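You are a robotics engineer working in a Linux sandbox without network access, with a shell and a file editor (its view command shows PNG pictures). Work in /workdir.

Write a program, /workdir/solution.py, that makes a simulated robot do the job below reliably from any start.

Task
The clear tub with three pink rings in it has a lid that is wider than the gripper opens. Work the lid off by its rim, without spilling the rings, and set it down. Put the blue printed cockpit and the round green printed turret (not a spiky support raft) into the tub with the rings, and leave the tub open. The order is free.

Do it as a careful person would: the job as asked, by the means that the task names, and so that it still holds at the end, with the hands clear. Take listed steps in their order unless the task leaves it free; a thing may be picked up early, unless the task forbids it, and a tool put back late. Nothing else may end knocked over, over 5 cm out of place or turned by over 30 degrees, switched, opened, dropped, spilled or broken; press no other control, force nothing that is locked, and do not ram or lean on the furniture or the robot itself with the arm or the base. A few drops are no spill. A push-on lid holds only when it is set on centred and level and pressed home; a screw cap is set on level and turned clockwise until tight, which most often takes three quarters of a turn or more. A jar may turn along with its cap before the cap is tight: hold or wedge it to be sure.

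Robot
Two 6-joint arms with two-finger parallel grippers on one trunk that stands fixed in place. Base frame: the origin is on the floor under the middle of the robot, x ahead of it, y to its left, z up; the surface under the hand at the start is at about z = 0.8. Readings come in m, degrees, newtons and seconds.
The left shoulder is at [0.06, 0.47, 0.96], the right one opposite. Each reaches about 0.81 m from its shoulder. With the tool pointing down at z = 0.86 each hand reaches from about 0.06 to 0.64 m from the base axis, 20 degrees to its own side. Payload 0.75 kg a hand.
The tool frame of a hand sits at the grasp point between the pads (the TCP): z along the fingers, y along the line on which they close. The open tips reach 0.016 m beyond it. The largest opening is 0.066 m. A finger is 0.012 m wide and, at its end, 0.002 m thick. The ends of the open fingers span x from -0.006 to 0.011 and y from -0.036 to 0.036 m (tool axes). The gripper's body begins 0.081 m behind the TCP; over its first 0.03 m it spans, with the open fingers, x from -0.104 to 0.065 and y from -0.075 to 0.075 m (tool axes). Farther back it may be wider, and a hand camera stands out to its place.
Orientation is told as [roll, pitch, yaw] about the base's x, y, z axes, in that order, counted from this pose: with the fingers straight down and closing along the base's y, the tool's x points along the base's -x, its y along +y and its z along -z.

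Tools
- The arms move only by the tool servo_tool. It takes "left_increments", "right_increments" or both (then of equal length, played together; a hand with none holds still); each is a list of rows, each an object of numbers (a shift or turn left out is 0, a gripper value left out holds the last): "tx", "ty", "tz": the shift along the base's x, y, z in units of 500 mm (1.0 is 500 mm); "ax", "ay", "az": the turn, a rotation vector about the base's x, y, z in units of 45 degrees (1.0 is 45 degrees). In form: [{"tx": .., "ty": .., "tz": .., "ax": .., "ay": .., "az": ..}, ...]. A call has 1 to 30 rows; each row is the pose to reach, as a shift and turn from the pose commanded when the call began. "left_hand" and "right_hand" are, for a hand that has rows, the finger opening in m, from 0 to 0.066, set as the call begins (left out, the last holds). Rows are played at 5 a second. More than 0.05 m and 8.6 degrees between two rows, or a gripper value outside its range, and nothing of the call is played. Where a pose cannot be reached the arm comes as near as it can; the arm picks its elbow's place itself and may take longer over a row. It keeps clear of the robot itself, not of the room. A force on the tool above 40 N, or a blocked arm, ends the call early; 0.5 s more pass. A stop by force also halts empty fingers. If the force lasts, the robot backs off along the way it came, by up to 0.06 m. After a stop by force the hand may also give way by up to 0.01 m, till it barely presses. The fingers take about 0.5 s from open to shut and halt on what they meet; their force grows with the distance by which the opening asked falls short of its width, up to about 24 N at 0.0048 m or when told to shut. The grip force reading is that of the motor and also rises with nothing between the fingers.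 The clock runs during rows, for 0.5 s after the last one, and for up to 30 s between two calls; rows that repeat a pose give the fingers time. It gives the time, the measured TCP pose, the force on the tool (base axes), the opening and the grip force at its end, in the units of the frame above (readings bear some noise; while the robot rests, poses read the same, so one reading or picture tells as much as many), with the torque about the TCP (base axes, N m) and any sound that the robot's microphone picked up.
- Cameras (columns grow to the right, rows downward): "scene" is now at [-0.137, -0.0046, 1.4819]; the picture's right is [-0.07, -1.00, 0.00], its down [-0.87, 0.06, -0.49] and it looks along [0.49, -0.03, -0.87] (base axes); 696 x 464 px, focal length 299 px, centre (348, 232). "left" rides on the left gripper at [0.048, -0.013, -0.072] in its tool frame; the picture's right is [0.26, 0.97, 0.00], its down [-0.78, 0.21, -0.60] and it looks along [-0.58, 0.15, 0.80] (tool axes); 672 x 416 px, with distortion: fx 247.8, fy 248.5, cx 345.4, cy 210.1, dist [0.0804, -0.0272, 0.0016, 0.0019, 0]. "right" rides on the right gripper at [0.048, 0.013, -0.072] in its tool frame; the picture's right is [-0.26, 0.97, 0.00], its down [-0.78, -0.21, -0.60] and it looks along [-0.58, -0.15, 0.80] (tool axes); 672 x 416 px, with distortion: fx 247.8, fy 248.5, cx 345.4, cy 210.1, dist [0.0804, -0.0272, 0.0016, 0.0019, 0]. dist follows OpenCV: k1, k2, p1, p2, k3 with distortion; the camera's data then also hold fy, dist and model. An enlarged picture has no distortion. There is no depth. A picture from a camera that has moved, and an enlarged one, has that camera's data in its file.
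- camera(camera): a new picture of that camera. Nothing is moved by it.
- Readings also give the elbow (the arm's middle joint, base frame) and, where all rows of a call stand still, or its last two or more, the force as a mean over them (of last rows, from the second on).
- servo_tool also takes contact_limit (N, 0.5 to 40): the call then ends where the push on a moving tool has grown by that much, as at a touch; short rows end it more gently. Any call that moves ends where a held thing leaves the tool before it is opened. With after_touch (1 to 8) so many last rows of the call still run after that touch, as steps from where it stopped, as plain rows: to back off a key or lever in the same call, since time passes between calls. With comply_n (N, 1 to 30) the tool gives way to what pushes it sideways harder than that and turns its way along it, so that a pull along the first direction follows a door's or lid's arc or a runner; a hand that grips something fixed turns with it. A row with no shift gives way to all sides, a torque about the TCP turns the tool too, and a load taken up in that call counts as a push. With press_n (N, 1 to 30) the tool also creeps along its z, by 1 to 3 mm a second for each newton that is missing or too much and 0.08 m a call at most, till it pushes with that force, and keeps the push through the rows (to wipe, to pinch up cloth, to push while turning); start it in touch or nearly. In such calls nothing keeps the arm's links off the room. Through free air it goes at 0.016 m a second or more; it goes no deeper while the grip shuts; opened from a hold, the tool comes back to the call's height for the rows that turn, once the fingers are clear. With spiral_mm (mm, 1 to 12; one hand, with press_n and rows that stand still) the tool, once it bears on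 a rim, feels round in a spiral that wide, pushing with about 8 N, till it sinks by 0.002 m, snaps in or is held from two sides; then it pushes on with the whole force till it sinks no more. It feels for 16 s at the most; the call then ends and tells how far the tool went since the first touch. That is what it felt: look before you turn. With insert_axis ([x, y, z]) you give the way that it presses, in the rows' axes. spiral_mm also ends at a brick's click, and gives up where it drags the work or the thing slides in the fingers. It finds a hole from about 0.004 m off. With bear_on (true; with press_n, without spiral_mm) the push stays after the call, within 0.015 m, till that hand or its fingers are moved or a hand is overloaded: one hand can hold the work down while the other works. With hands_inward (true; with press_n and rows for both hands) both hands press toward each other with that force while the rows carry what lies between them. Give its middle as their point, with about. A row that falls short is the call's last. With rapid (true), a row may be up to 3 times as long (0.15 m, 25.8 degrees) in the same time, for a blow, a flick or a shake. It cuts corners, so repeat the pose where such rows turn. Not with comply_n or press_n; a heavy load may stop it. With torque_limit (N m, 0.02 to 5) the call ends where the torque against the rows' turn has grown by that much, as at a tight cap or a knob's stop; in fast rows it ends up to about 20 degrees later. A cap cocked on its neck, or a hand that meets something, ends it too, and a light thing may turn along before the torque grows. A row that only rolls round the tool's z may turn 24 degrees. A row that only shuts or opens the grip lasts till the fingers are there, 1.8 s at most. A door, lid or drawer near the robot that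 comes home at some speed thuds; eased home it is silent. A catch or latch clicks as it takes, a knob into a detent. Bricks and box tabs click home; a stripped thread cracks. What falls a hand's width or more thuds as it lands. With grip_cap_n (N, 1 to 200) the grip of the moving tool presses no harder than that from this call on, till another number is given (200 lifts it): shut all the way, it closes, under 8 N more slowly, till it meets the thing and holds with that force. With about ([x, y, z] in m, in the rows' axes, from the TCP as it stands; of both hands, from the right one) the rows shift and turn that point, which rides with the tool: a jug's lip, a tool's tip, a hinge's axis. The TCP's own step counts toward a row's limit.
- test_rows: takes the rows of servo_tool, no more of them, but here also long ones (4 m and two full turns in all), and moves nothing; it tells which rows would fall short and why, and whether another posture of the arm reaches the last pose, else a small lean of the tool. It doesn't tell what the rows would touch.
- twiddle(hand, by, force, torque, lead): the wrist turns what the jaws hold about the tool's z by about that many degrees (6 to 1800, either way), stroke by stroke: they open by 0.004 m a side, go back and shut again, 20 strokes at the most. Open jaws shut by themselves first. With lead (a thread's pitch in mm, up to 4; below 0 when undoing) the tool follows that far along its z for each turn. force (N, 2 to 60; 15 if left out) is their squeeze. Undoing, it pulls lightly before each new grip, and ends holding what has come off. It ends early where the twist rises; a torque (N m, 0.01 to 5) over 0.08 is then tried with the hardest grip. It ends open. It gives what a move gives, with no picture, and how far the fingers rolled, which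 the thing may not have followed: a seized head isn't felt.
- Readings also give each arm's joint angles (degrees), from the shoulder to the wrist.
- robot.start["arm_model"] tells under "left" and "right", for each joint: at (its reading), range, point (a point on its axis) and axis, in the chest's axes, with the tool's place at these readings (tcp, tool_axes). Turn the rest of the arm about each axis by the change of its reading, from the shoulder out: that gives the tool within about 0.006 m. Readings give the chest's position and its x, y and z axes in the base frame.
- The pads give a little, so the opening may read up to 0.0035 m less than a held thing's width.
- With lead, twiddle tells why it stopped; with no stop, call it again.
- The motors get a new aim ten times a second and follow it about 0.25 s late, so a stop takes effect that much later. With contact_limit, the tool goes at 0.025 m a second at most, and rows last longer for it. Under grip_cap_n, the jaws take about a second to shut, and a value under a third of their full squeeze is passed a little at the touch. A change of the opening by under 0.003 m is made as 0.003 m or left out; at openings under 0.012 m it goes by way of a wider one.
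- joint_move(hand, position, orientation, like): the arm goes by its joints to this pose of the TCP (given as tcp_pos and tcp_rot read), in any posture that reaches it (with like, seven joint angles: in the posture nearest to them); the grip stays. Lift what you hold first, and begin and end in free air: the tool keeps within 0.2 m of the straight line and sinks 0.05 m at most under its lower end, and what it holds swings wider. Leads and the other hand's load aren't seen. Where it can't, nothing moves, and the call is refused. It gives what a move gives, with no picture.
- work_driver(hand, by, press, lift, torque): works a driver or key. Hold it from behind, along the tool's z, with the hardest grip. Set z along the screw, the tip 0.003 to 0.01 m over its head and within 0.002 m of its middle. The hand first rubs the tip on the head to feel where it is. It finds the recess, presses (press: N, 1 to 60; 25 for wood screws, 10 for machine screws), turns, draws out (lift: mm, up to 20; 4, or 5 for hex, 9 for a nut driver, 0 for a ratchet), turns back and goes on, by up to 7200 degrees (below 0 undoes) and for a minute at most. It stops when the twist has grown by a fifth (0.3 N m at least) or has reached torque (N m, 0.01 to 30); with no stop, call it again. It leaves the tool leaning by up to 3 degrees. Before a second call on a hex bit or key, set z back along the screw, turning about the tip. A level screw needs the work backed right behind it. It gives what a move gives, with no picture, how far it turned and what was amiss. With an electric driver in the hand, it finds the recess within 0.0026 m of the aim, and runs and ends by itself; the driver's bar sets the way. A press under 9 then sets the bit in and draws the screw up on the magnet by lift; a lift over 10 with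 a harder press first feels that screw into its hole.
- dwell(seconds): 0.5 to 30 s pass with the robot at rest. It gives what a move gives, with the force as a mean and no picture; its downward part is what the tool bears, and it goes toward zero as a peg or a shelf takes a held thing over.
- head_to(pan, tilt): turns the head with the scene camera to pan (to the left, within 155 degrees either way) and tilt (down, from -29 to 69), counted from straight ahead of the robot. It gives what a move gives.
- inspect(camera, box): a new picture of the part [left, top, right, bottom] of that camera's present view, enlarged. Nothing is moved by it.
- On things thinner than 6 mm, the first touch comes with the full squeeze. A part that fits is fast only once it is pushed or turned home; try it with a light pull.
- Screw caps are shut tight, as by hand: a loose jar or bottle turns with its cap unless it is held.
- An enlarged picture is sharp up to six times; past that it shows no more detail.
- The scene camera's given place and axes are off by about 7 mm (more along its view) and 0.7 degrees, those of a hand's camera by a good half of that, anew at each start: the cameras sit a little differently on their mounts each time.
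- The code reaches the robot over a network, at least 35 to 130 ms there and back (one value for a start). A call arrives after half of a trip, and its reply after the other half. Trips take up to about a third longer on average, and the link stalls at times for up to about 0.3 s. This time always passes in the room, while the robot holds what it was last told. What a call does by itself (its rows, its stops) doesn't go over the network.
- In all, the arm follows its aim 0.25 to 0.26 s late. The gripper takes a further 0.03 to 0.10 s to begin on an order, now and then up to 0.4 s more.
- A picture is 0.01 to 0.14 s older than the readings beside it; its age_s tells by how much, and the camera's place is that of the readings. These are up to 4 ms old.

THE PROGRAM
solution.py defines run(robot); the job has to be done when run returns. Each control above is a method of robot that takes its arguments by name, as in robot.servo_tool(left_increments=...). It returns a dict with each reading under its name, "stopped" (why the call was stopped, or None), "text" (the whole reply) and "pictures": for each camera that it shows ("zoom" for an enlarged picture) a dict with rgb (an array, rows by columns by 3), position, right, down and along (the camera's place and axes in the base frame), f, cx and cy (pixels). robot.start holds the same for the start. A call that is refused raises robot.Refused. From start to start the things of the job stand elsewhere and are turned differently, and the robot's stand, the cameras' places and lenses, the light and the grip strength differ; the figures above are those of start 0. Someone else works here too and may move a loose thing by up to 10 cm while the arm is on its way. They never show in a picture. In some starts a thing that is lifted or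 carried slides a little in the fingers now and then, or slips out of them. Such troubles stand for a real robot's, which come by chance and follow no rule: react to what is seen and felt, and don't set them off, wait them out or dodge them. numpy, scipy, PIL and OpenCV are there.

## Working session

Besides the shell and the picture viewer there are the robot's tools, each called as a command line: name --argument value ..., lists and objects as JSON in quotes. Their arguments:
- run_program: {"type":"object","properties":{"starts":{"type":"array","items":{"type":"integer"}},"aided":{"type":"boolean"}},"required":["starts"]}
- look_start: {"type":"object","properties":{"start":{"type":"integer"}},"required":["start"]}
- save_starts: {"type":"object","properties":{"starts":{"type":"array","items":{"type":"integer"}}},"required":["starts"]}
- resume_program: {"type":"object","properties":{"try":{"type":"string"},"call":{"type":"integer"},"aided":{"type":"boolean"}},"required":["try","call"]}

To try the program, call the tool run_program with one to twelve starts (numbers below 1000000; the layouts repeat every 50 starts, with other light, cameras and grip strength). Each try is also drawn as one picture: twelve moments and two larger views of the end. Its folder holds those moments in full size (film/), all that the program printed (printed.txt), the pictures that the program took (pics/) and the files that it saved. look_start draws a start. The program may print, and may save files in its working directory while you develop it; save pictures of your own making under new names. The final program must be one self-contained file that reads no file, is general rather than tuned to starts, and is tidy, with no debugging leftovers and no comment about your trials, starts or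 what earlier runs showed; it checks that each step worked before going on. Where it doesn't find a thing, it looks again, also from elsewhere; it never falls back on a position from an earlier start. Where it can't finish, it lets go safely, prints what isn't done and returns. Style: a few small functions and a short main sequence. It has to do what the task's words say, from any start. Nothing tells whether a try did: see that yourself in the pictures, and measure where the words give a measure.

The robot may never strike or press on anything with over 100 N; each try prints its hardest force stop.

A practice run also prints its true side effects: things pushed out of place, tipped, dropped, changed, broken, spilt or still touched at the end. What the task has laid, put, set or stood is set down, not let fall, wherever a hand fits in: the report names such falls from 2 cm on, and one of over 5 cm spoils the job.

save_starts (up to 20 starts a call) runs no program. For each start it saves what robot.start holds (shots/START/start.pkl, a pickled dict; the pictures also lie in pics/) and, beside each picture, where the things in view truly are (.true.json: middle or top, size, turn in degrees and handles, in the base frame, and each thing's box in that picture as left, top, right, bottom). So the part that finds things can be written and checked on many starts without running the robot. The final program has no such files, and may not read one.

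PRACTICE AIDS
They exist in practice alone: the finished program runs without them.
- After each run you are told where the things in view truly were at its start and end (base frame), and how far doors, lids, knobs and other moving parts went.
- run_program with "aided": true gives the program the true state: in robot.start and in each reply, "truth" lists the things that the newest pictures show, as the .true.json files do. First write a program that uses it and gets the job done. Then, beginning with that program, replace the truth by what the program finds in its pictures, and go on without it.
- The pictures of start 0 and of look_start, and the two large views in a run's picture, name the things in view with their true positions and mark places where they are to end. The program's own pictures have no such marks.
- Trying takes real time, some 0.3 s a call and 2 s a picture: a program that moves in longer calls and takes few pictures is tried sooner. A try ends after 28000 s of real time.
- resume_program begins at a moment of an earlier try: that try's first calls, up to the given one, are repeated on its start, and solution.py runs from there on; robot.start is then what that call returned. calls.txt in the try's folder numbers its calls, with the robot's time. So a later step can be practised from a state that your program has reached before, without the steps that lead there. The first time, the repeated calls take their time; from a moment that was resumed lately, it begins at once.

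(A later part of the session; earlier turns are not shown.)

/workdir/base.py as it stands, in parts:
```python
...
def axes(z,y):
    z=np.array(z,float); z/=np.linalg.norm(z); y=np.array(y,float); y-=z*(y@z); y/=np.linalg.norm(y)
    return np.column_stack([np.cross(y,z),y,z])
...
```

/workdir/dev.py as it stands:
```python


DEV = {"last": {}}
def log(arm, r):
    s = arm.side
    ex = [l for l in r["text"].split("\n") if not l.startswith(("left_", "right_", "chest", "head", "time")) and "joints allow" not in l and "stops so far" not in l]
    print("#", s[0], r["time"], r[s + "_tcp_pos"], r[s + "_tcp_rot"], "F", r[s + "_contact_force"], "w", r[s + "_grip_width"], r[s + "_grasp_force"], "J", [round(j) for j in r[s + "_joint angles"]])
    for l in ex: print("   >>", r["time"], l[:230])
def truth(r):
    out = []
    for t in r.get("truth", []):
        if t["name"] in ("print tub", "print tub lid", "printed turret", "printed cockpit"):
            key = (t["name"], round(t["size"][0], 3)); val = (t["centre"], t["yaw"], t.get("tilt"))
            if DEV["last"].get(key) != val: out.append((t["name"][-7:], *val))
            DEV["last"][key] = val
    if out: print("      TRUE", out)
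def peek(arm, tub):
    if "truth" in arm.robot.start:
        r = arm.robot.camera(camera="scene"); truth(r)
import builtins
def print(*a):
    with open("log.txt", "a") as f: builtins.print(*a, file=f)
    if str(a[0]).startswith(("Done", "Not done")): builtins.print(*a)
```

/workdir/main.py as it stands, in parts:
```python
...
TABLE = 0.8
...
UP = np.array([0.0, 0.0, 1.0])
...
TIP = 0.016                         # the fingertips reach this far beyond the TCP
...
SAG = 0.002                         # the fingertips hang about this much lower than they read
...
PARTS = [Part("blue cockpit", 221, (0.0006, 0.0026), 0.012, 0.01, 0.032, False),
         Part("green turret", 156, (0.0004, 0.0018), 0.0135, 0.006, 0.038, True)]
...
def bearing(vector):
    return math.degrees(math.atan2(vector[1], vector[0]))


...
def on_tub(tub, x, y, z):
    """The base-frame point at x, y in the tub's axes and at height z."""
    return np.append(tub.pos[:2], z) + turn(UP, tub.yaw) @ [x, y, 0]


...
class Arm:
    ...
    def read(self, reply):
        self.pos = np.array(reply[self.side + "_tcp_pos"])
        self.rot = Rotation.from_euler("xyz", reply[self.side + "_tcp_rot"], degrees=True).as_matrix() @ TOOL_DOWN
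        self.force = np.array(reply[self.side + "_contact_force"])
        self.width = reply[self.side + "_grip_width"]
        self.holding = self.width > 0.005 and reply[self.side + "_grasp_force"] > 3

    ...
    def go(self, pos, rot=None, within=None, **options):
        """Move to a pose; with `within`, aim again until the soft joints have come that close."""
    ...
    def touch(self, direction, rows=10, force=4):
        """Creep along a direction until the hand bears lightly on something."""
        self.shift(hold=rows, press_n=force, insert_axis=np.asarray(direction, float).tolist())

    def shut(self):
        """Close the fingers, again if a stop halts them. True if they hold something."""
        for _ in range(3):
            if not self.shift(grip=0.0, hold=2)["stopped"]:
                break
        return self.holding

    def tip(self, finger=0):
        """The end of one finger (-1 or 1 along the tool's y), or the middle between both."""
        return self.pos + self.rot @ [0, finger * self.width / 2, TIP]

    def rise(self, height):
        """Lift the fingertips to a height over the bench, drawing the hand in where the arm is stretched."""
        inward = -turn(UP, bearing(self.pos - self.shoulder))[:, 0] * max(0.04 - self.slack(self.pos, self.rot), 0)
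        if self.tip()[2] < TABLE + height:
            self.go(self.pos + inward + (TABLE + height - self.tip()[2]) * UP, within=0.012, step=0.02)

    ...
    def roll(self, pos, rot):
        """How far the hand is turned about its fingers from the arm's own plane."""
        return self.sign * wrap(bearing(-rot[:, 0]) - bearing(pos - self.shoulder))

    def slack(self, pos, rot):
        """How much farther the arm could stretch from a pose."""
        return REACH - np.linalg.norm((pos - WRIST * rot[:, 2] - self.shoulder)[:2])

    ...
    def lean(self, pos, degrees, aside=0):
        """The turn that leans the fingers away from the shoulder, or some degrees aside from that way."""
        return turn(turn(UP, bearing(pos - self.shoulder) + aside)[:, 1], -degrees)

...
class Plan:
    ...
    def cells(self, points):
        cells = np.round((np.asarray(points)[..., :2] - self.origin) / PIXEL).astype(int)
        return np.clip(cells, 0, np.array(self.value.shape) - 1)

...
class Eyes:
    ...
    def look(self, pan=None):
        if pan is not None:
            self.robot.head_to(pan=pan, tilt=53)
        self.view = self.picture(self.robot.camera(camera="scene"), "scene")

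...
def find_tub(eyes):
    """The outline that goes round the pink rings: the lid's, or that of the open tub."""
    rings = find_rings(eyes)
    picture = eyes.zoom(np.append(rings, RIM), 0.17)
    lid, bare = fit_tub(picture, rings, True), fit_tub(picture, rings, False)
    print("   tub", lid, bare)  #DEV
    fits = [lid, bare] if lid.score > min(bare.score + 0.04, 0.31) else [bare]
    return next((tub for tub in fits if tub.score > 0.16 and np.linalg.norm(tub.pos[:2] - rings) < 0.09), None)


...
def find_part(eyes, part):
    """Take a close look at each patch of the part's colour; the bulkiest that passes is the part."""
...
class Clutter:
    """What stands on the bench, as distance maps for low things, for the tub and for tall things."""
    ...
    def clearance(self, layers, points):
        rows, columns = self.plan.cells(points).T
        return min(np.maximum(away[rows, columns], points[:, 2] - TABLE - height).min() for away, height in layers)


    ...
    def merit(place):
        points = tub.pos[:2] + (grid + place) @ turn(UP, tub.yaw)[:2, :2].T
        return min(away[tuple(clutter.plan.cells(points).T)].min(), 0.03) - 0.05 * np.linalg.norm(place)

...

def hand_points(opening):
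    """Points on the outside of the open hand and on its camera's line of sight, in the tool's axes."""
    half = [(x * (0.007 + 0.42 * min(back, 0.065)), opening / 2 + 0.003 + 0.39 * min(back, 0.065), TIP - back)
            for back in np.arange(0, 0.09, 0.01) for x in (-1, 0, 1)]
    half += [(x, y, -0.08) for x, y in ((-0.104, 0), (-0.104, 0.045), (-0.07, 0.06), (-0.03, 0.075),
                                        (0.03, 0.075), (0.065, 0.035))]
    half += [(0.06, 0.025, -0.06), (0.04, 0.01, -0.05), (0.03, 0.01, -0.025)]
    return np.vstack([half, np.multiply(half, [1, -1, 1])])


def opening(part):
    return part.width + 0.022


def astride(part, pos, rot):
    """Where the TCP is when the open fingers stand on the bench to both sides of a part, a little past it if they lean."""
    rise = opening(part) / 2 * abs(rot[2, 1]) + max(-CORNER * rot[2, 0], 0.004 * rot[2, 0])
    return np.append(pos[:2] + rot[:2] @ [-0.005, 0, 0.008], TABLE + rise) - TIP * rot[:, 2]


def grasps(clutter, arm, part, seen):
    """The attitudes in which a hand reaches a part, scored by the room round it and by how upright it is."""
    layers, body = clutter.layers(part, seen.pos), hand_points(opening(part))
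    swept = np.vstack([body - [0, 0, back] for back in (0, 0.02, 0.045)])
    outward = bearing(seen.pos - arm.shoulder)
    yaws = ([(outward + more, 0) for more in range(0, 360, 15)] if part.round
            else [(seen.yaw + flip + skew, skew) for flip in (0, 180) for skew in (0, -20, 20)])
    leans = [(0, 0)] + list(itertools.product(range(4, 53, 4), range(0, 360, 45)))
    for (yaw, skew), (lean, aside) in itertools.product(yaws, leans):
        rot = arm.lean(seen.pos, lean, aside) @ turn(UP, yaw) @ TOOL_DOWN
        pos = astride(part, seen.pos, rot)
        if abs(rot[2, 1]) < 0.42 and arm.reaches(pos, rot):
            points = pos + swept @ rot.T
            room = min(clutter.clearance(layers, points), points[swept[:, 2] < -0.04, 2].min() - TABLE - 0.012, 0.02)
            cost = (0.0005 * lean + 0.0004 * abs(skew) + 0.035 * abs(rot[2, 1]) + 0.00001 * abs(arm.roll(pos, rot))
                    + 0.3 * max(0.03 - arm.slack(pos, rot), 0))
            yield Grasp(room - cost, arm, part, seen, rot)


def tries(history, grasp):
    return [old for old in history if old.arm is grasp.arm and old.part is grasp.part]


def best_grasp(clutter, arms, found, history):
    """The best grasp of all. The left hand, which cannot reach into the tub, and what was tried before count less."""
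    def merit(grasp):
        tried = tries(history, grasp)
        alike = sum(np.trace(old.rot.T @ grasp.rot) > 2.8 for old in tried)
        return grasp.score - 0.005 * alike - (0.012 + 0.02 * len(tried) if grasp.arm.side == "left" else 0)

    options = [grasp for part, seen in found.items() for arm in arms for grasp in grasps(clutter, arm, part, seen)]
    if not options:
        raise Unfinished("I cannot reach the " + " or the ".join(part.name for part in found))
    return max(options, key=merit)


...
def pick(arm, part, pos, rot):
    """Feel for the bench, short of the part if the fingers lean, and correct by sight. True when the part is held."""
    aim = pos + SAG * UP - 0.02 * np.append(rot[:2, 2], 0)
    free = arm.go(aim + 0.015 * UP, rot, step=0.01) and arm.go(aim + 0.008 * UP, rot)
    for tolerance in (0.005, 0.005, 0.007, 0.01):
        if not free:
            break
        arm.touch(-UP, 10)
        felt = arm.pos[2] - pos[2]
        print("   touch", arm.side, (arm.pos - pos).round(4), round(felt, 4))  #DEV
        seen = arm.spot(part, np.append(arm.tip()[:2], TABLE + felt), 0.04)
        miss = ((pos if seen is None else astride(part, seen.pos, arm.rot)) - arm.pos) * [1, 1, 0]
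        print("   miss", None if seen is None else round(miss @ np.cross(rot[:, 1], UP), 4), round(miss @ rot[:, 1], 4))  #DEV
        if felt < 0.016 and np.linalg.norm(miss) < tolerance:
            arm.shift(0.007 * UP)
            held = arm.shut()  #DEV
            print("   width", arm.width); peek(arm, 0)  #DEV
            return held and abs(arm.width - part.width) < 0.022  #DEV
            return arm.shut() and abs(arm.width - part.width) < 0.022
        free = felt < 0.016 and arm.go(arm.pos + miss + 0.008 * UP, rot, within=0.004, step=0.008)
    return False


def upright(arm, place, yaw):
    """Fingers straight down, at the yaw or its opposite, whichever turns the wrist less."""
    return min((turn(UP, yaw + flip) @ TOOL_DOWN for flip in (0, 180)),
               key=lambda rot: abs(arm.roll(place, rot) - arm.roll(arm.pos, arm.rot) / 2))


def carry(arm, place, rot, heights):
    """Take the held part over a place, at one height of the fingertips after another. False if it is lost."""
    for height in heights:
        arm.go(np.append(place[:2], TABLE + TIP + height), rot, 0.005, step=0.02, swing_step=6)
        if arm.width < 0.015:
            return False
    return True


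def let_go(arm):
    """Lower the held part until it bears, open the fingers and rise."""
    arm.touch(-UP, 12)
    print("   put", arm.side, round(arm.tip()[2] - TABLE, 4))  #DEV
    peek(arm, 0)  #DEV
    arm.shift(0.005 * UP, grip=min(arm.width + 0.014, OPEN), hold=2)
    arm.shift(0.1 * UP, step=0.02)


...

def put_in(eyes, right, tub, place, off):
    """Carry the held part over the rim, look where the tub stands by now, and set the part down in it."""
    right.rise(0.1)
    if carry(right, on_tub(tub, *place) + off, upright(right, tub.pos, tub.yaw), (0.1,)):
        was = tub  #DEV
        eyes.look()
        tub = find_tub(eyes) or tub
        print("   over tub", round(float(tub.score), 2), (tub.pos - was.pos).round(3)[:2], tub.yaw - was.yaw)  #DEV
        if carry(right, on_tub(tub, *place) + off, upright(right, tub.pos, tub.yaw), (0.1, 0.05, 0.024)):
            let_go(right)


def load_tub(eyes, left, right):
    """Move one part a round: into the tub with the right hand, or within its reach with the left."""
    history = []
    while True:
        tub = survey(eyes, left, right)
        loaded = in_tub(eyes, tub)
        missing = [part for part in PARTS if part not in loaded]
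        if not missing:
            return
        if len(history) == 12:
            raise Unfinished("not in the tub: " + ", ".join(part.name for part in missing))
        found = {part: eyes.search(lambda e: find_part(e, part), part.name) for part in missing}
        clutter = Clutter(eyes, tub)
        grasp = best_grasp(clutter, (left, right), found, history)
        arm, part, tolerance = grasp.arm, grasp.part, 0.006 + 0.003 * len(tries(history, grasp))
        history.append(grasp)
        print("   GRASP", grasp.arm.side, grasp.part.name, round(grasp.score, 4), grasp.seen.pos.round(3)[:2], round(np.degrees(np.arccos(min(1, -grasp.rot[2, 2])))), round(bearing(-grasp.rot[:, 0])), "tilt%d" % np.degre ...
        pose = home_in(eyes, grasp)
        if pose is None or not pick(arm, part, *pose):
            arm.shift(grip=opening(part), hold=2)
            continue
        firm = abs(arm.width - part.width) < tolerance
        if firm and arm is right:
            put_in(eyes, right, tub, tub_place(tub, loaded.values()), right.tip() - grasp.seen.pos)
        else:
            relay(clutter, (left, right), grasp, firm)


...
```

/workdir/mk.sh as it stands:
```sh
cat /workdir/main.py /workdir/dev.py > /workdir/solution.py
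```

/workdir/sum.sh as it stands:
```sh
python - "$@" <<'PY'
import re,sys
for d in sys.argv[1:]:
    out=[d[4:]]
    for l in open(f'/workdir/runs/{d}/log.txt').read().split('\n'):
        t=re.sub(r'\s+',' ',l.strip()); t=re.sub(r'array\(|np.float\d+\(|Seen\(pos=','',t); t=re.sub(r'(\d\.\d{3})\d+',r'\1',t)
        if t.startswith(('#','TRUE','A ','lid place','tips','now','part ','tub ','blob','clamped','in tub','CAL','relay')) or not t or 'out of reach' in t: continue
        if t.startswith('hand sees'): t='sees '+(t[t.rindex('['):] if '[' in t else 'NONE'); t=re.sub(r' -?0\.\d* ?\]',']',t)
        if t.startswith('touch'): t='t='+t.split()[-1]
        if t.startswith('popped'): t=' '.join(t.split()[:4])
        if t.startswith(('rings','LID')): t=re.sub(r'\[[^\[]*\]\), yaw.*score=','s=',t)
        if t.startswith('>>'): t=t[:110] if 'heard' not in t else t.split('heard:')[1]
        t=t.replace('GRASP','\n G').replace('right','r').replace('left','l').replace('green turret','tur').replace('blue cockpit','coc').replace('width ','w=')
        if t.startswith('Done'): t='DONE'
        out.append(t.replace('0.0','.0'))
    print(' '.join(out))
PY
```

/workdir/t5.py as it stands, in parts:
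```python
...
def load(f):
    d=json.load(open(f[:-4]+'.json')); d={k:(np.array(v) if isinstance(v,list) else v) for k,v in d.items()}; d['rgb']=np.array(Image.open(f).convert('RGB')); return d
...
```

```bash
cd /workdir && python - <<'E'
s=open('main.py').read()
s=s.replace('''    fits = [lid, bare] if lid.score > min(bare.score + 0.04, 0.31) else [bare]
    return next((tub for tub in fits if tub.score > 0.16 and np.linalg.norm(tub.pos[:2] - rings) < 0.09), None)
''','''    askew = abs(lid.pos[1] - bare.pos[1]) > 0.03
    fits = [lid, bare] if lid.score > (0.2 if askew else min(bare.score + 0.04, 0.31)) else [bare]
    return next((tub for tub in fits if tub.score > 0.16 and np.linalg.norm(tub.pos[:2] - rings) < 0.1), None)
''')
open('main.py','w').write(s)
E
./sum.sh 032_start213 032_start210 | cut -c1-900
```

```text
start213  pop popped True toe 4.5 rings [-.004 .006] LID 0.375 [.01 .01 0. ] 0.5 
 G l coc -.017 [0.536 .064] 20 70 tilt-18 head [-0. -.001] sees [.011 .006] sees [-.002 -.002] t=-.002 miss -.006 -.003 t=-.002 miss .002 .001 w=.029 put l .011 
 G r coc -.000 [0.319 .023] 0 -52 tilt0 head [-0. -0.] sees [.003 .018] sees [ .001 -.000] t=.005 miss .001 .002 w=.031 over tub 0.33 [-.001 0. ] .0 put r .009 
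 G l tur -.024 [0.596 .039] 40 -39 tilt0 head [-.004 -.001] sees [-.002 .007] sees [-.002 -.000] t=.0 miss .020 -.001 t=.0 miss -.006 .002 t=.000 miss -.007 -.003 t=.007 miss -.022 -.001 
 G r tur -.047 [0.596 .039] 52 20 tilt11 head None sees [ .033 -.000] sees NONE 
 G r tur -.050 [0.596 .039] 52 20 tilt11 head None sees [.041 .002] sees [.015 .014] >> 323.8 stopped in row 1 (r hand): the force on the tool passed its limit at 44 N (the readings are from  >> 324.9 stopped in row 3 (r hand): the force on the tool passed its limit at 43 N (the readings are from  
 G l tur -.024 [0.596 .039] 40 -39 tilt0 head [-.003 -.001] sees [-.002 .008] sees [-.001 -.001] t=.000 miss .019 -.003 t=-.000 miss -.002 .004 w=.034 put l .009 
 G r tur .007 [0.306 .013] 4 3 tilt1 head [ 0. -0.] sees [.003 .020] sees [ .001 -.002] t=.005 miss -.001 -.005 t=.006 miss -.001 -.002 w=.036 >> 416.2 stopped in row 2 (r hand): the force on the tool passed its limit at 40 N (the readings are from  over tub 0.29 [-.001 0. ] .0 >> 420.5 stopped in row 2 (r hand): the force on the tool passed its limit at 40 N (the readings are from  >> 422.4 stopped in row 3 (r hand): the force on the tool passed its limit at 40 N (the readings are from  >> 423.7 stopped in row 3 (r hand): the force on the tool passed its limit at 40 N (the readings are from  put r .049 DONE
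start210 popped False toe 4.5  pop popped True toe 1.5 rings [-.003 .003] LID 0.397 [-.001 .01 0. ] -1.0 
 G r coc -.007 [0.336 .067] 20 -75 tilt0 head [-0. -0.] sees [ .001 -.005] sees [-.000 .001] t=-.003 miss -.009 .000 t=-.003 miss .002 -.000 w=.030 over tub 0.28 [-.001 0. ] -0.5 put r .011 
 G r tur -.008 [ 0.557 -.059] 24 40 tilt0 head [-0. 0.] sees [-.003 -.000] sees [-.000 .001] t=.012 miss -.008 .001 t=.019 miss -.014 -.000 
 G r tur -.005 [ 0.557 -.059] 24 40 tilt0 head [-.001 0. ] sees [-.003 -.000] sees [-.000 .001] t=.006 miss -.005 .001 t=.011 miss -.008 -.000 t=.017 miss -.013 .000 
 G r tur -.004 [ 0.557 -.059] 24 40 tilt0 head [-0. 0.] sees [-.003 -.000] sees [-0. .001] t=-.001 miss .007 -.000 t=-.001 miss -.002 .000 w=.036 over tub 0.3 [-.001 0. ] .0 put r .010 DONE
```

```bash
cd /workdir && awk '/GRASP left green/{n++} n==1' runs/032_start213/log.txt | grep -v -E "blob|TRUE" | sed -n '9,36p' | sed -E 's/ w 0.*//' | cut -c1-120; echo; awk '/GRASP right green/{n++} n==1' runs/032_start210/log.txt | grep -v -E "blob|TRUE" | sed -n '9,24p' | sed -E 's/ w 0.*//' | cut -c1-120
```

```text
# l 239.4 [0.5714, 0.0651, 0.8538] [-0.1, -40.2, -38.4] F [5.3, -3.9, 2.0]
# l 240.3 [0.5674, 0.0664, 0.848] [-0.2, -39.4, -38.3] F [8.8, -6.6, -0.2]
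# l 241.1 [0.5662, 0.0657, 0.8466] [0.0, -39.5, -38.8] F [11.1, -9.1, -1.3]
# l 242.1 [0.5654, 0.0655, 0.847] [0.1, -39.0, -39.2] F [8.9, -6.8, -4.2]
# l 242.9 [0.567, 0.0651, 0.8486] [0.0, -39.7, -38.7] F [13.6, -9.9, -6.1]
# l 244.2 [0.582, 0.0532, 0.8601] [0.0, -42.0, -38.7] F [-15.9, 13.6, 2.3]
# l 245.0 [0.5786, 0.0539, 0.8279] [-0.3, -40.1, -38.8] F [-11.9, 9.8, 4.8]
# l 247.9 [0.5803, 0.0523, 0.8174] [0.0, -40.6, -39.0] F [-11.6, 11.0, 8.8]
   touch left [-0.0096  0.0058  0.    ] 0.0
   miss 0.0208 -0.001
# l 249.3 [0.5957, 0.0408, 0.8175] [0.2, -39.8, -39.0] F [-17.1, 14.8, 2.4]
# l 250.3 [0.595, 0.0388, 0.8195] [0.0, -39.3, -38.6] F [-13.4, 12.9, 0.3]
# l 251.2 [0.5949, 0.0387, 0.8195] [-0.1, -39.3, -38.6] F [-10.5, 9.5, -0.9]
# l 252.2 [0.5956, 0.0371, 0.8203] [-0.1, -40.0, -39.0] F [15.4, -12.2, -4.3]
# l 253.1 [0.5954, 0.0376, 0.8199] [-0.1, -39.8, -38.9] F [17.7, -13.4, -6.1]
# l 255.9 [0.5995, 0.0357, 0.8174] [0.0, -41.9, -38.6] F [-3.2, 2.5, 7.6]
   touch left [ 0.0096 -0.0108  0.    ] 0.0
   miss -0.0069 0.0027
# l 257.1 [0.596, 0.0388, 0.8171] [0.9, -40.2, -40.7] F [5.7, -5.2, 0.6]
# l 258.1 [0.5937, 0.0421, 0.8176] [-0.1, -39.3, -38.7] F [19.2, -14.5, -2.4]
# l 259.2 [0.5929, 0.043, 0.8175] [-0.3, -39.1, -38.3] F [15.2, -14.4, -3.7]
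# l 260.3 [0.5951, 0.0464, 0.8175] [-0.7, -38.9, -37.6] F [-0.4, 0.3, -4.2]
# l 261.3 [0.5958, 0.0463, 0.8185] [0.1, -39.2, -38.6] F [4.5, -2.5, -6.2]
# l 264.2 [0.6012, 0.042, 0.8178] [0.2, -42.0, -38.7] F [-2.8, 2.9, 5.1]
   touch left [ 0.0113 -0.0045  0.0004] 0.0004
   miss -0.0076 -0.0039
# l 265.4 [0.5965, 0.0444, 0.817] [0.9, -40.3, -40.0] F [18.8, -13.5, -1.8]
# l 266.5 [0.5914, 0.046, 0.8176] [-0.1, -39.3, -38.3] F [20.6, -12.5, -4.3]

# r 217.7 [0.5414, -0.0673, 0.8616] [-0.1, -24.1, 39.7] F [0.0, -0.7, 1.7]
# r 218.9 [0.5455, -0.0634, 0.8358] [-0.2, -23.6, 39.7] F [-18.1, -16.3, 2.1]
# r 219.7 [0.5488, -0.0602, 0.8324] [0.0, -24.8, 39.7] F [-2.6, -1.9, 4.2]
# r 222.5 [0.5505, -0.0583, 0.8308] [0.1, -25.6, 39.7] F [-4.8, -3.0, 8.5]
   touch right [-0.0036 -0.0016  0.0129] 0.0129
   miss -0.0083 0.0017
# r 223.6 [0.5449, -0.0635, 0.8277] [0.1, -23.7, 39.5] F [19.7, 15.7, 3.8]
# r 224.6 [0.5406, -0.0659, 0.827] [-0.1, -22.3, 39.7] F [16.0, 12.6, -1.6]
# r 225.6 [0.5402, -0.0652, 0.828] [-0.2, -22.6, 39.6] F [17.8, 14.3, -4.3]
# r 226.7 [0.5411, -0.0627, 0.834] [-0.1, -23.5, 39.5] F [4.3, 2.5, -7.2]
# r 227.4 [0.5414, -0.0611, 0.838] [0.3, -24.0, 39.4] F [-2.6, -0.5, -8.6]
# r 230.3 [0.5472, -0.0561, 0.8372] [0.3, -27.0, 39.4] F [4.0, 4.6, 5.4]
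   touch right [-0.0069  0.0006  0.0193] 0.0193
   miss -0.0141 -0.0002
# r 231.6 [0.5471, -0.0565, 0.8366] [0.3, -27.0, 39.4] F [4.4, 3.6, 5.0]
# r 233.6 [0.5453, -0.0585, 0.9418] [0.2, -24.2, 39.4] F [-0.8, -0.6, -9.0]
```

```bash
cd /workdir && cat t9.py | head -50; grep -E "^   tub |GRASP|TRUE" runs/032_start210/log.txt | sed -E 's/np.float[0-9]+//g; s/array//g; s/ +/ /g' | tail -22 | cut -c1-200
```

```text
# offline: planner on the saved starts
import glob, pickle, numpy as np, cv2, main as m, time
class FakeEyes(m.Eyes):
    def __init__(s,D): s.view=D['scene']; s.D=D
    def zoom(s,c,h): return s.D['tub'] if h>0.1 else s.D['parts']
class R: pass
m.print=lambda *a:None
for f in sorted(glob.glob('runs/012_*/data.pkl'),key=lambda f:int(f.split('start')[1].split('/')[0])):
    D=pickle.load(open(f,'rb')); e=FakeEyes(D); r=R(); r.start=pickle.load(open('shots/0/start.pkl','rb'))
    arms=[m.Arm(r,s,[]) for s in ('left','right')]
    tub=m.find_tub(e); cl=m.Clutter(e,tub); out=[]; t=time.time()
    for p in m.PARTS:
        s=m.find_part(e,p); g=m.best_grasp(cl,arms,{p:s},[])
        d=lambda g:f"{g.arm.side[0]} {g.score:.3f} lean{np.degrees(np.arccos(min(1,-g.rot[2,2]))):.0f} yaw{m.bearing(-g.rot[:,0]):.0f} jaw{np.degrees(np.arcsin(g.rot[2,1])):.0f}"
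        o=f"{p.name[-7:]} {s.pos[:2].round(3)} {d(g)}"
        if g.arm.side=='left':
            pl=m.relay_place(cl,arms,g); cl2=m.Clutter(e,tub); cl2.things=cl.others(p,s.pos)
            g2=m.best_grasp(cl2,arms,{p:m.Seen(pl,-65,0)},[g]); o+=f" -> {pl[:2].round(3)} {d(g2)}"
        out.append(o)
    print(f[14:16],' | '.join(out),round(time.time()-t,1))
 tub Tub(pos=([ 0.413, -0.21 , 0.874]), yaw=(0.0), score=(0.12758262), covered=True) Tub(pos=([ 0.421, -0.204, 0.874]), yaw=(0.0), score=(0.22915696), covered=False)
 GRASP right blue cockpit -0.007 [0.336 0.067] 20 -75 tilt0
 TRUE [('cockpit', [0.67, 0.21, 0.814], -70.0, 0)]
 TRUE [('cockpit', [0.338, 0.071, 0.812], -164.0, 0)]
 TRUE [('cockpit', [0.444, -0.229, 0.912], -90.0, 23)]
 tub Tub(pos=([ 0.419, -0.203, 0.874]), yaw=(0.5), score=(0.18746495), covered=True) Tub(pos=([ 0.42 , -0.204, 0.874]), yaw=(-0.5), score=(0.27766344), covered=False)
 TRUE [('int tub', [0.425, -0.197, 0.836], -89.0, 0), ('cockpit', [0.445, -0.226, 0.823], -91.0, 22)]
 TRUE [('cockpit', [0.449, -0.225, 0.815], -92.0, 0)]
 tub Tub(pos=([ 0.413, -0.21 , 0.874]), yaw=(0.0), score=(0.1299745), covered=True) Tub(pos=([ 0.421, -0.204, 0.874]), yaw=(0.0), score=(0.23099953), covered=False)
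 GRASP right green turret -0.0089 [ 0.557 -0.059] 24 40 tilt0
 TRUE [('int tub', [0.417, -0.202, 0.836], -89.0, 0), ('cockpit', [0.441, -0.23, 0.815], -92.0, 0)]
 tub Tub(pos=([ 0.405, -0.214, 0.874]), yaw=(0.0), score=(0.11891187), covered=True) Tub(pos=([ 0.414, -0.209, 0.874]), yaw=(0.0), score=(0.22579998), covered=False)
 GRASP right green turret -0.005 [ 0.557 -0.059] 24 40 tilt0
 TRUE [('int tub', [0.416, -0.208, 0.836], -90.0, 0), ('cockpit', [0.439, -0.236, 0.815], -93.0, 0)]
 tub Tub(pos=([ 0.41 , -0.215, 0.874]), yaw=(-1.0), score=(0.17975228), covered=True) Tub(pos=([ 0.412, -0.215, 0.874]), yaw=(-1.0), score=(0.24843034), covered=False)
 GRASP right green turret -0.0049 [ 0.557 -0.059] 24 40 tilt0
 TRUE [(' turret', [0.558, -0.053, 0.815], -82.0, 0)]
 TRUE [(' turret', [0.437, -0.177, 0.913], -120.0, 26)]
 tub Tub(pos=([ 0.41 , -0.214, 0.874]), yaw=(-1.0), score=(0.17840512), covered=True) Tub(pos=([ 0.411, -0.215, 0.874]), yaw=(-1.0), score=(0.29502857), covered=False)
 TRUE [('cockpit', [0.44, -0.236, 0.815], -93.0, 0), (' turret', [0.44, -0.175, 0.824], -120.0, 24)]
 TRUE [(' turret', [0.435, -0.174, 0.817], -122.0, 0)]
 tub Tub(pos=([ 0.41 , -0.214, 0.874]), yaw=(-1.0), score=(0.18283084), covered=True) Tub(pos=([ 0.412, -0.215, 0.874]), yaw=(-1.0), score=(0.2652362), covered=False)
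```

```bash
cd /workdir && python - <<'E'
s=open('main.py').read()
old=s[s.index('def hand_points('):s.index('def opening(')]
new='''def hand_points(opening):
    """Points on the outside of the open hand and on its camera's line of sight, in the tool's axes."""
    fingers = [(x * (0.007 + 0.42 * min(back, 0.065)), y * (opening / 2 + 0.003 + 0.39 * min(back, 0.065)), TIP - back)
               for back in np.arange(0, 0.09, 0.01) for x in (-1, 0, 1) for y in (-1, 1)]
    body = [(-0.104, 0.045, -0.08), (-0.07, 0.06, -0.08), (-0.03, 0.075, -0.08), (0, 0.075, -0.08), (0.03, 0.075, -0.08),
            (0.048, 0.055, -0.08), (0.065, 0.035, -0.08), (0.06, 0.025, -0.06), (0.04, 0.01, -0.05), (0.03, 0.01, -0.025)]
    return np.vstack([fingers] + [np.multiply(body, [1, y, 1]) for y in np.linspace(-1, 1, 5)])


'''
s=s.replace(old,new)
s=s.replace('''            cost = (0.0005 * lean + 0.0004 * abs(skew) + 0.035 * abs(rot[2, 1]) + 0.00001 * abs(arm.roll(pos, rot))
                    + 0.3 * max(0.03 - arm.slack(pos, rot), 0))
''','''            cost = (0.0005 * lean + 0.002 * max(lean - 44, 0) + 0.0004 * abs(skew) + 0.035 * abs(rot[2, 1])
                    + 0.00001 * abs(arm.roll(pos, rot)) + 0.3 * max(0.03 - arm.slack(pos, rot), 0))
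''')
old=s[s.index('    def merit(grasp):\n        tried'):s.index('    options = [grasp for')]
new='''    def merit(grasp):
        tried = tries(history, grasp)
        failed = [old for old in tried if np.linalg.norm(old.seen.pos - grasp.seen.pos) < 0.03]
        alike = sum(np.trace(old.rot.T @ grasp.rot) > 2.8 for old in failed)
        detour = 0.012 + 0.02 * len(tried) - 0.016 * len(failed) if grasp.arm.side == "left" else 0
        return grasp.score - 0.005 * alike - detour

'''
s=s.replace(old,new)
s=s.replace('''    """Feel for the bench, short of the part if the fingers lean, and correct by sight. True when the part is held."""
    aim = pos + SAG * UP - 0.02 * np.append(rot[:2, 2], 0)
''','''    """Feel for the bench and correct by sight. True when the part is held.

    Leaning fingers slide ahead as they bear on the bench, so they are aimed short.
    """
    ahead = np.append(rot[:2, 2], 0)
    aim = pos + SAG * UP - 0.02 * ahead
''')
s=s.replace("arm.go(arm.pos + miss + 0.008 * UP, rot, within=0.004, step=0.008)","arm.go(arm.pos + miss + 0.008 * (UP - ahead), rot, within=0.004, step=0.008)")
s=s.replace('''    arm.touch(-UP, 12)
    print("   put"''','''    for _ in range(3):
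        arm.touch(-UP, 12)
        if arm.tip()[2] < TABLE + 0.025:
            break
    print("   put"''')
old=s[s.index('def put_in('):s.index('def load_tub(')]
new='''def put_in(eyes, right, tub, place, off):
    """Carry the held part over the rim, look where the tub stands by now, and set the part down in it."""
    def carry_to(tub, heights):
        aim, rot = on_tub(tub, *place) + off, upright(right, tub.pos, tub.yaw)
        return carry(right, aim, right.lean(aim, np.clip(350 * (0.02 - right.slack(aim, rot)), 0, 20)) @ rot, heights)

    right.rise(0.1)
    if carry_to(tub, (0.1,)):
        eyes.look()
        print("   over tub", round(float((find_tub(eyes) or tub).score), 2), ((find_tub(eyes) or tub).pos - tub.pos).round(3)[:2])  #DEV
        if carry_to(find_tub(eyes) or tub, (0.1, 0.05, 0.024)):
            let_go(right)


'''
s=s.replace(old,new)
s=s.replace("arm.go(np.append(place[:2], TABLE + TIP + height), rot, 0.005, step=0.02, swing_step=6)","arm.go(np.append(place[:2], TABLE + height) - TIP * rot[:, 2], rot, 0.005, step=0.02, swing_step=6)")
open('main.py','w').write(s)
E
python - <<'E'
import numpy as np
for x in (.33,.38,.43):
  print([round(0.585-np.hypot(x+0.024-0.06,y+0.027+0.47),3) for y in (-0.1,-0.15,-0.2)])
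E
sed -i 's/^m.print=.*/m.print=lambda *a:None; m.log=m.truth=m.peek=lambda *a:None/' t9.py; python t9.py
```

```text
[np.float64(0.091), np.float64(0.13), np.float64(0.167)]
[np.float64(0.06), np.float64(0.096), np.float64(0.131)]
[np.float64(0.026), np.float64(0.06), np.float64(0.092)]
0/ cockpit [0.368 0.062] l 0.008 lean16 yaw-81 jaw-4 -> [0.281 0.09 ] r -0.002 lean4 yaw-65 jaw3 |  turret [0.393 0.23 ] l 0.020 lean0 yaw-21 jaw0 -> [0.281 0.09 ] r -0.001 lean4 yaw-66 jaw3 3.0
2/ cockpit [0.395 0.05 ] l 0.020 lean0 yaw-59 jaw0 -> [0.322 0.014] r 0.015 lean0 yaw-65 jaw0 |  turret [0.434 0.209] l 0.020 lean0 yaw-35 jaw0 -> [0.32  0.012] r 0.014 lean0 yaw2 jaw0 2.8
4/ cockpit [0.341 0.03 ] l 0.007 lean20 yaw-90 jaw-4 -> [0.286 0.042] r -0.001 lean0 yaw-65 jaw0 |  turret [0.484 0.261] l 0.014 lean0 yaw-86 jaw0 -> [0.282 0.037] r 0.004 lean4 yaw-24 jaw-0 2.5
6/ cockpit [0.361 0.075] l 0.020 lean0 yaw-4 jaw0 -> [0.354 0.001] r 0.001 lean0 yaw-65 jaw0 |  turret [0.403 0.168] l 0.020 lean0 yaw-26 jaw0 -> [0.354 0.001] r 0.007 lean0 yaw-32 jaw0 3.2
7/ cockpit [0.272 0.135] l -0.000 lean4 yaw-3 jaw-2 -> [ 0.309 -0.026] r 0.015 lean0 yaw-65 jaw0 |  turret [0.471 0.126] l 0.020 lean0 yaw-25 jaw0 -> [ 0.309 -0.026] r 0.017 lean0 yaw1 jaw0 3.4
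8/ cockpit [0.345 0.166] l 0.019 lean0 yaw-125 jaw0 -> [ 0.304 -0.028] r 0.015 lean0 yaw-65 jaw0 |  turret [0.558 0.012] r -0.034 lean44 yaw44 jaw0 2.3
9/ cockpit [0.437 0.025] l 0.011 lean12 yaw3 jaw-1 -> [ 0.293 -0.018] r -0.003 lean0 yaw115 jaw0 |  turret [0.352 0.009] r 0.015 lean0 yaw-1 jaw0 3.5
10 cockpit [0.329 0.076] r -0.008 lean20 yaw-74 jaw-1 |  turret [ 0.55  -0.046] r -0.022 lean20 yaw41 jaw0 1.1
11 cockpit [0.371 0.169] l 0.020 lean0 yaw-38 jaw0 -> [ 0.281 -0.039] r 0.019 lean0 yaw115 jaw0 |  turret [ 0.414 -0.041] r 0.019 lean0 yaw-70 jaw0 2.0
13 cockpit [0.558 0.07 ] l -0.020 lean24 yaw70 jaw-22 -> [0.346 0.047] r -0.007 lean8 yaw-65 jaw1 |  turret [0.617 0.045] l -0.029 lean40 yaw-37 jaw-0 -> [0.346 0.047] r -0.004 lean4 yaw-29 jaw3 3.0
14 cockpit [0.215 0.19 ] l 0.003 lean16 yaw14 jaw8 -> [0.281 0.012] r 0.016 lean4 yaw115 jaw0 |  turret [ 0.434 -0.034] r -0.003 lean0 yaw-41 jaw0 2.6
17 cockpit [0.355 0.175] l 0.020 lean0 yaw-85 jaw0 -> [0.3   0.017] r 0.015 lean0 yaw-65 jaw0 |  turret [ 0.39  -0.003] r 0.001 lean0 yaw-80 jaw0 3.4
```

```bash
cd /workdir && cat > t23.py <<'E'
import glob, pickle, numpy as np, cv2, main as m, sys
class FakeEyes(m.Eyes):
    def __init__(s,D): s.view=D['scene']; s.D=D
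    def zoom(s,c,h): return s.D['tub'] if h>0.1 else s.D['parts']
class R: pass
m.print=lambda *a:None; m.log=m.truth=m.peek=lambda *a:None
for n in sys.argv[1:]:
    D=pickle.load(open(f'runs/012_start{n}/data.pkl','rb')); e=FakeEyes(D); r=R(); r.start=pickle.load(open('shots/0/start.pkl','rb'))
    arms=[m.Arm(r,s,[]) for s in ('left','right')]
    tub=m.find_tub(e); cl=m.Clutter(e,tub); p=m.PARTS[1]; s=m.find_part(e,p)
    print(n,'tub',tub.pos.round(3),'part',s.pos.round(3))
    layers=cl.layers(p,s.pos); body=m.hand_points(m.opening(p)); swept=np.vstack([body-[0,0,b] for b in (0,0.02,0.045)])
    for a in arms:
        gs=sorted(m.grasps(cl,a,p,s),key=lambda g:-g.score); shown=[]
        for g in gs:
            if any(np.trace(g.rot.T@o)>2.85 for o in shown): continue
            shown.append(g.rot); pos=m.astride(p,s.pos,g.rot); pts=pos+swept@g.rot.T
            print(f"  {a.side[0]} {g.score:.3f} lean{np.degrees(np.arccos(min(1,-g.rot[2,2]))):.0f}->{m.bearing(g.rot[:,2]):.0f} yaw{m.bearing(-g.rot[:,0]):.0f} jaw{np.degrees(np.arcsin(g.rot[2,1])):.0f} slack{a.slack(pos,g.rot):.3f} low/tub/tall",[round(float(cl.clearance([l],pts)),3) for l in layers], 'bench %.3f'%(pts[swept[:,2]<-0.04,2].min()-0.812))
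            if len(shown)==4: break
E
python t23.py 8 10 13; ./sum.sh 032_start208 032_start258 032_start160 032_start263 | grep -E "^start|tur" | cut -c1-330
```

```text
8 tub [ 0.378 -0.203  0.874] part [0.558 0.012 0.8  ]
  l -0.030 lean36->-43 yaw-43 jaw-0 slack0.027 low/tub/tall [-0.011, 0.084, -0.008] bench 0.019
  l -0.036 lean36->-43 yaw-78 jaw17 slack0.027 low/tub/tall [-0.006, 0.06, 0.006] bench 0.016
  l -0.038 lean36->-43 yaw102 jaw-17 slack0.034 low/tub/tall [-0.008, 0.097, 0.007] bench 0.010
  l -0.040 lean48->2 yaw2 jaw-0 slack0.006 low/tub/tall [0.004, 0.037, 0.018] bench 0.000
  r -0.034 lean44->44 yaw44 jaw0 slack0.033 low/tub/tall [-0.012, 0.019, -0.004] bench 0.007
  r -0.042 lean40->44 yaw81 jaw-19 slack0.022 low/tub/tall [-0.009, 0.021, 0.004] bench 0.012
  r -0.045 lean36->44 yaw-85 jaw25 slack0.017 low/tub/tall [-0.007, 0.001, -0.001] bench 0.014
  r -0.053 lean44->44 yaw5 jaw20 slack0.033 low/tub/tall [-0.007, 0.018, -0.018] bench 0.007
10 tub [ 0.425 -0.193  0.874] part [ 0.55  -0.046  0.8  ]
  l -0.015 lean40->-46 yaw-46 jaw-0 slack0.004 low/tub/tall [0.028, 0.015, 0.035] bench 0.013
  l -0.027 lean40->-46 yaw-83 jaw19 slack0.004 low/tub/tall [0.038, 0.026, 0.053] bench 0.012
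  l -0.027 lean40->-46 yaw-9 jaw-19 slack0.004 low/tub/tall [0.032, 0.025, 0.02] bench 0.012
  l -0.037 lean40->-46 yaw97 jaw-19 slack0.011 low/tub/tall [0.01, 0.028, 0.054] bench 0.001
  r -0.022 lean20->41 yaw41 jaw0 slack0.004 low/tub/tall [0.024, -0.004, 0.002] bench 0.036
  r -0.027 lean20->41 yaw9 jaw10 slack0.004 low/tub/tall [0.022, -0.003, 0.004] bench 0.033
  r -0.027 lean20->41 yaw88 jaw-14 slack0.005 low/tub/tall [0.033, -0.001, 0.035] bench 0.032
  r -0.029 lean32->-4 yaw-4 jaw0 slack0.007 low/tub/tall [0.034, -0.005, 0.037] bench 0.025
13 tub [ 0.441 -0.103  0.874] part [0.617 0.045 0.8  ]
  l -0.029 lean40->-37 yaw-37 jaw-0 slack0.014 low/tub/tall [-0.004, 0.027, -0.004] bench 0.013
  l -0.045 lean44->-37 yaw1 jaw-20 slack0.026 low/tub/tall [-0.004, 0.023, -0.009] bench 0.007
  l -0.045 lean36->-37 yaw-73 jaw17 slack0.003 low/tub/tall [-0.008, 0.022, 0.009] bench 0.016
  l -0.050 lean44->-37 yaw104 jaw-20 slack0.032 low/tub/tall [-0.014, 0.032, 0.013] bench -0.008
start208  pop popped True toe 4.5 rings [-.003 .01 ] LID 0.391 [.017 .011 0. ] 2.0 
 G r tur -.033 [0.564 .007] 44 43 tilt0 head None sees [ .009 -.009] sees [.006 .003] t=.007 miss -.001 .000 w=.035 over tub 0.26 [0. .001] .0 put r .019 DONE
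start258  pop popped True toe 4.5 rings [-.004 .009] LID 0.389 [.016 .012 0. ] 1.0 
 G r tur -.034 [0.559 .005] 40 44 tilt0 head None sees [ .012 -.004] sees [.004 .000] t=.007 miss -.001 .001 w=.034 over tub 0.28 [0. .001] .0 put r .015 DONE
start160 popped False toe 4.5  pop popped True toe 1.5 rings [-.005 -.008] >> 129.9 stopped in row 4 (r hand): the held thing l the tool; the commanded pose is now the measured o LID 0.133 [.048 0.111 0. ] -20.5 
 G r tur -.001 [ 0.557 -.059] 24 56 tilt-6 head [-0. 0.] sees [-.004 -.001] sees [-.000 .002] t=-.001 miss .008 -.001 t=-.001 miss -.002 .001 w=.035 over tub 0.26 [0. .002] .0 put r .012 
start263  pop popped True toe 4.5 rings [-.004 .004] LID 0.311 [0. .01 0. ] 1.5 
 G l tur -.025 [0.597 .041] 40 -39 tilt0 head [-.002 -.001] sees [-.000 .003] sees [-.000 -.000] t=.0 miss .01 -.003 t=.000 miss .001 .001 w=.035 put l .011 
 G r tur .001 [0.302 .019] 0 -11 tilt0 head [.001 0. ] sees [.000 .017] sees [ .002 -.004] t=.006 miss .001 -.003 w=.036 over tub 0.31 [0. 0.] 1.0 put r .008 DONE
```

```bash
cd /workdir && python - <<'E'
s=open('main.py').read()
s=s.replace('''        rows, columns = self.plan.cells(points).T
        return min(np.maximum(away[rows, columns], points[:, 2] - TABLE - height).min() for away, height in layers)
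''','''        """The least gap between the points and the things. The tub's size is sure, so coming near it counts threefold."""
        rows, columns = self.plan.cells(points).T
        low, tub, tall = (np.maximum(away[rows, columns], points[:, 2] - TABLE - top).min() for away, top in layers)
        return min(low, tall, tub, 3 * tub - 0.01)
''')
open('main.py','w').write(s)
E
python t9.py | sed -E 's/ jaw-?0//g' | cut -c1-200; ./mk.sh
```

```text
0/ cockpit [0.368 0.062] l 0.008 lean16 yaw-81 jaw-4 -> [0.281 0.09 ] r -0.002 lean4 yaw-65 jaw3 |  turret [0.393 0.23 ] l 0.020 lean0 yaw-21 -> [0.281 0.09 ] r -0.001 lean4 yaw-66 jaw3 3.0
2/ cockpit [0.395 0.05 ] l 0.020 lean0 yaw-59 -> [0.322 0.014] r 0.015 lean0 yaw-65 |  turret [0.434 0.209] l 0.020 lean0 yaw-35 -> [0.32  0.012] r 0.014 lean0 yaw2 3.1
4/ cockpit [0.341 0.03 ] l 0.007 lean20 yaw-90 jaw-4 -> [0.286 0.042] r -0.001 lean0 yaw-65 |  turret [0.484 0.261] l 0.014 lean0 yaw-86 -> [0.282 0.037] r 0.004 lean4 yaw-24 3.3
6/ cockpit [0.361 0.075] l 0.020 lean0 yaw-4 -> [0.354 0.001] r 0.001 lean0 yaw-65 |  turret [0.403 0.168] l 0.020 lean0 yaw-26 -> [0.354 0.001] r 0.007 lean0 yaw-32 3.2
7/ cockpit [0.272 0.135] l -0.000 lean4 yaw-3 jaw-2 -> [ 0.309 -0.026] r 0.015 lean0 yaw-65 |  turret [0.471 0.126] l 0.020 lean0 yaw-25 -> [ 0.309 -0.026] r 0.017 lean0 yaw1 3.1
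8/ cockpit [0.345 0.166] l 0.019 lean0 yaw-125 -> [ 0.304 -0.028] r 0.015 lean0 yaw-65 |  turret [0.558 0.012] r -0.034 lean44 yaw44 2.5
9/ cockpit [0.437 0.025] l 0.011 lean12 yaw3 jaw-1 -> [ 0.293 -0.018] r -0.003 lean4 yaw-65 jaw-2 |  turret [0.352 0.009] r 0.015 lean0 yaw-1 1.5
10 cockpit [0.329 0.076] r -0.008 lean20 yaw-74 jaw-1 |  turret [ 0.55  -0.046] l -0.015 lean40 yaw-46 -> [ 0.345 -0.006] r 0.013 lean0 yaw-32 2.3
11 cockpit [0.371 0.169] l 0.020 lean0 yaw-38 -> [ 0.281 -0.039] r 0.019 lean0 yaw115 |  turret [ 0.414 -0.041] r 0.019 lean0 yaw-70 2.3
13 cockpit [0.558 0.07 ] l -0.020 lean24 yaw70 jaw-22 -> [0.346 0.047] r -0.007 lean8 yaw-65 jaw1 |  turret [0.617 0.045] l -0.029 lean40 yaw-37 -> [0.346 0.047] r -0.004 lean4 yaw-29 jaw3 3.0
14 cockpit [0.215 0.19 ] l 0.003 lean16 yaw14 jaw8 -> [0.281 0.012] r 0.016 lean4 yaw115 |  turret [ 0.434 -0.034] r -0.005 lean4 yaw79 jaw3 2.0
17 cockpit [0.355 0.175] l 0.020 lean0 yaw-85 -> [0.3   0.017] r 0.015 lean0 yaw-65 |  turret [ 0.39  -0.003] r 0.001 lean0 yaw-80 2.2
```

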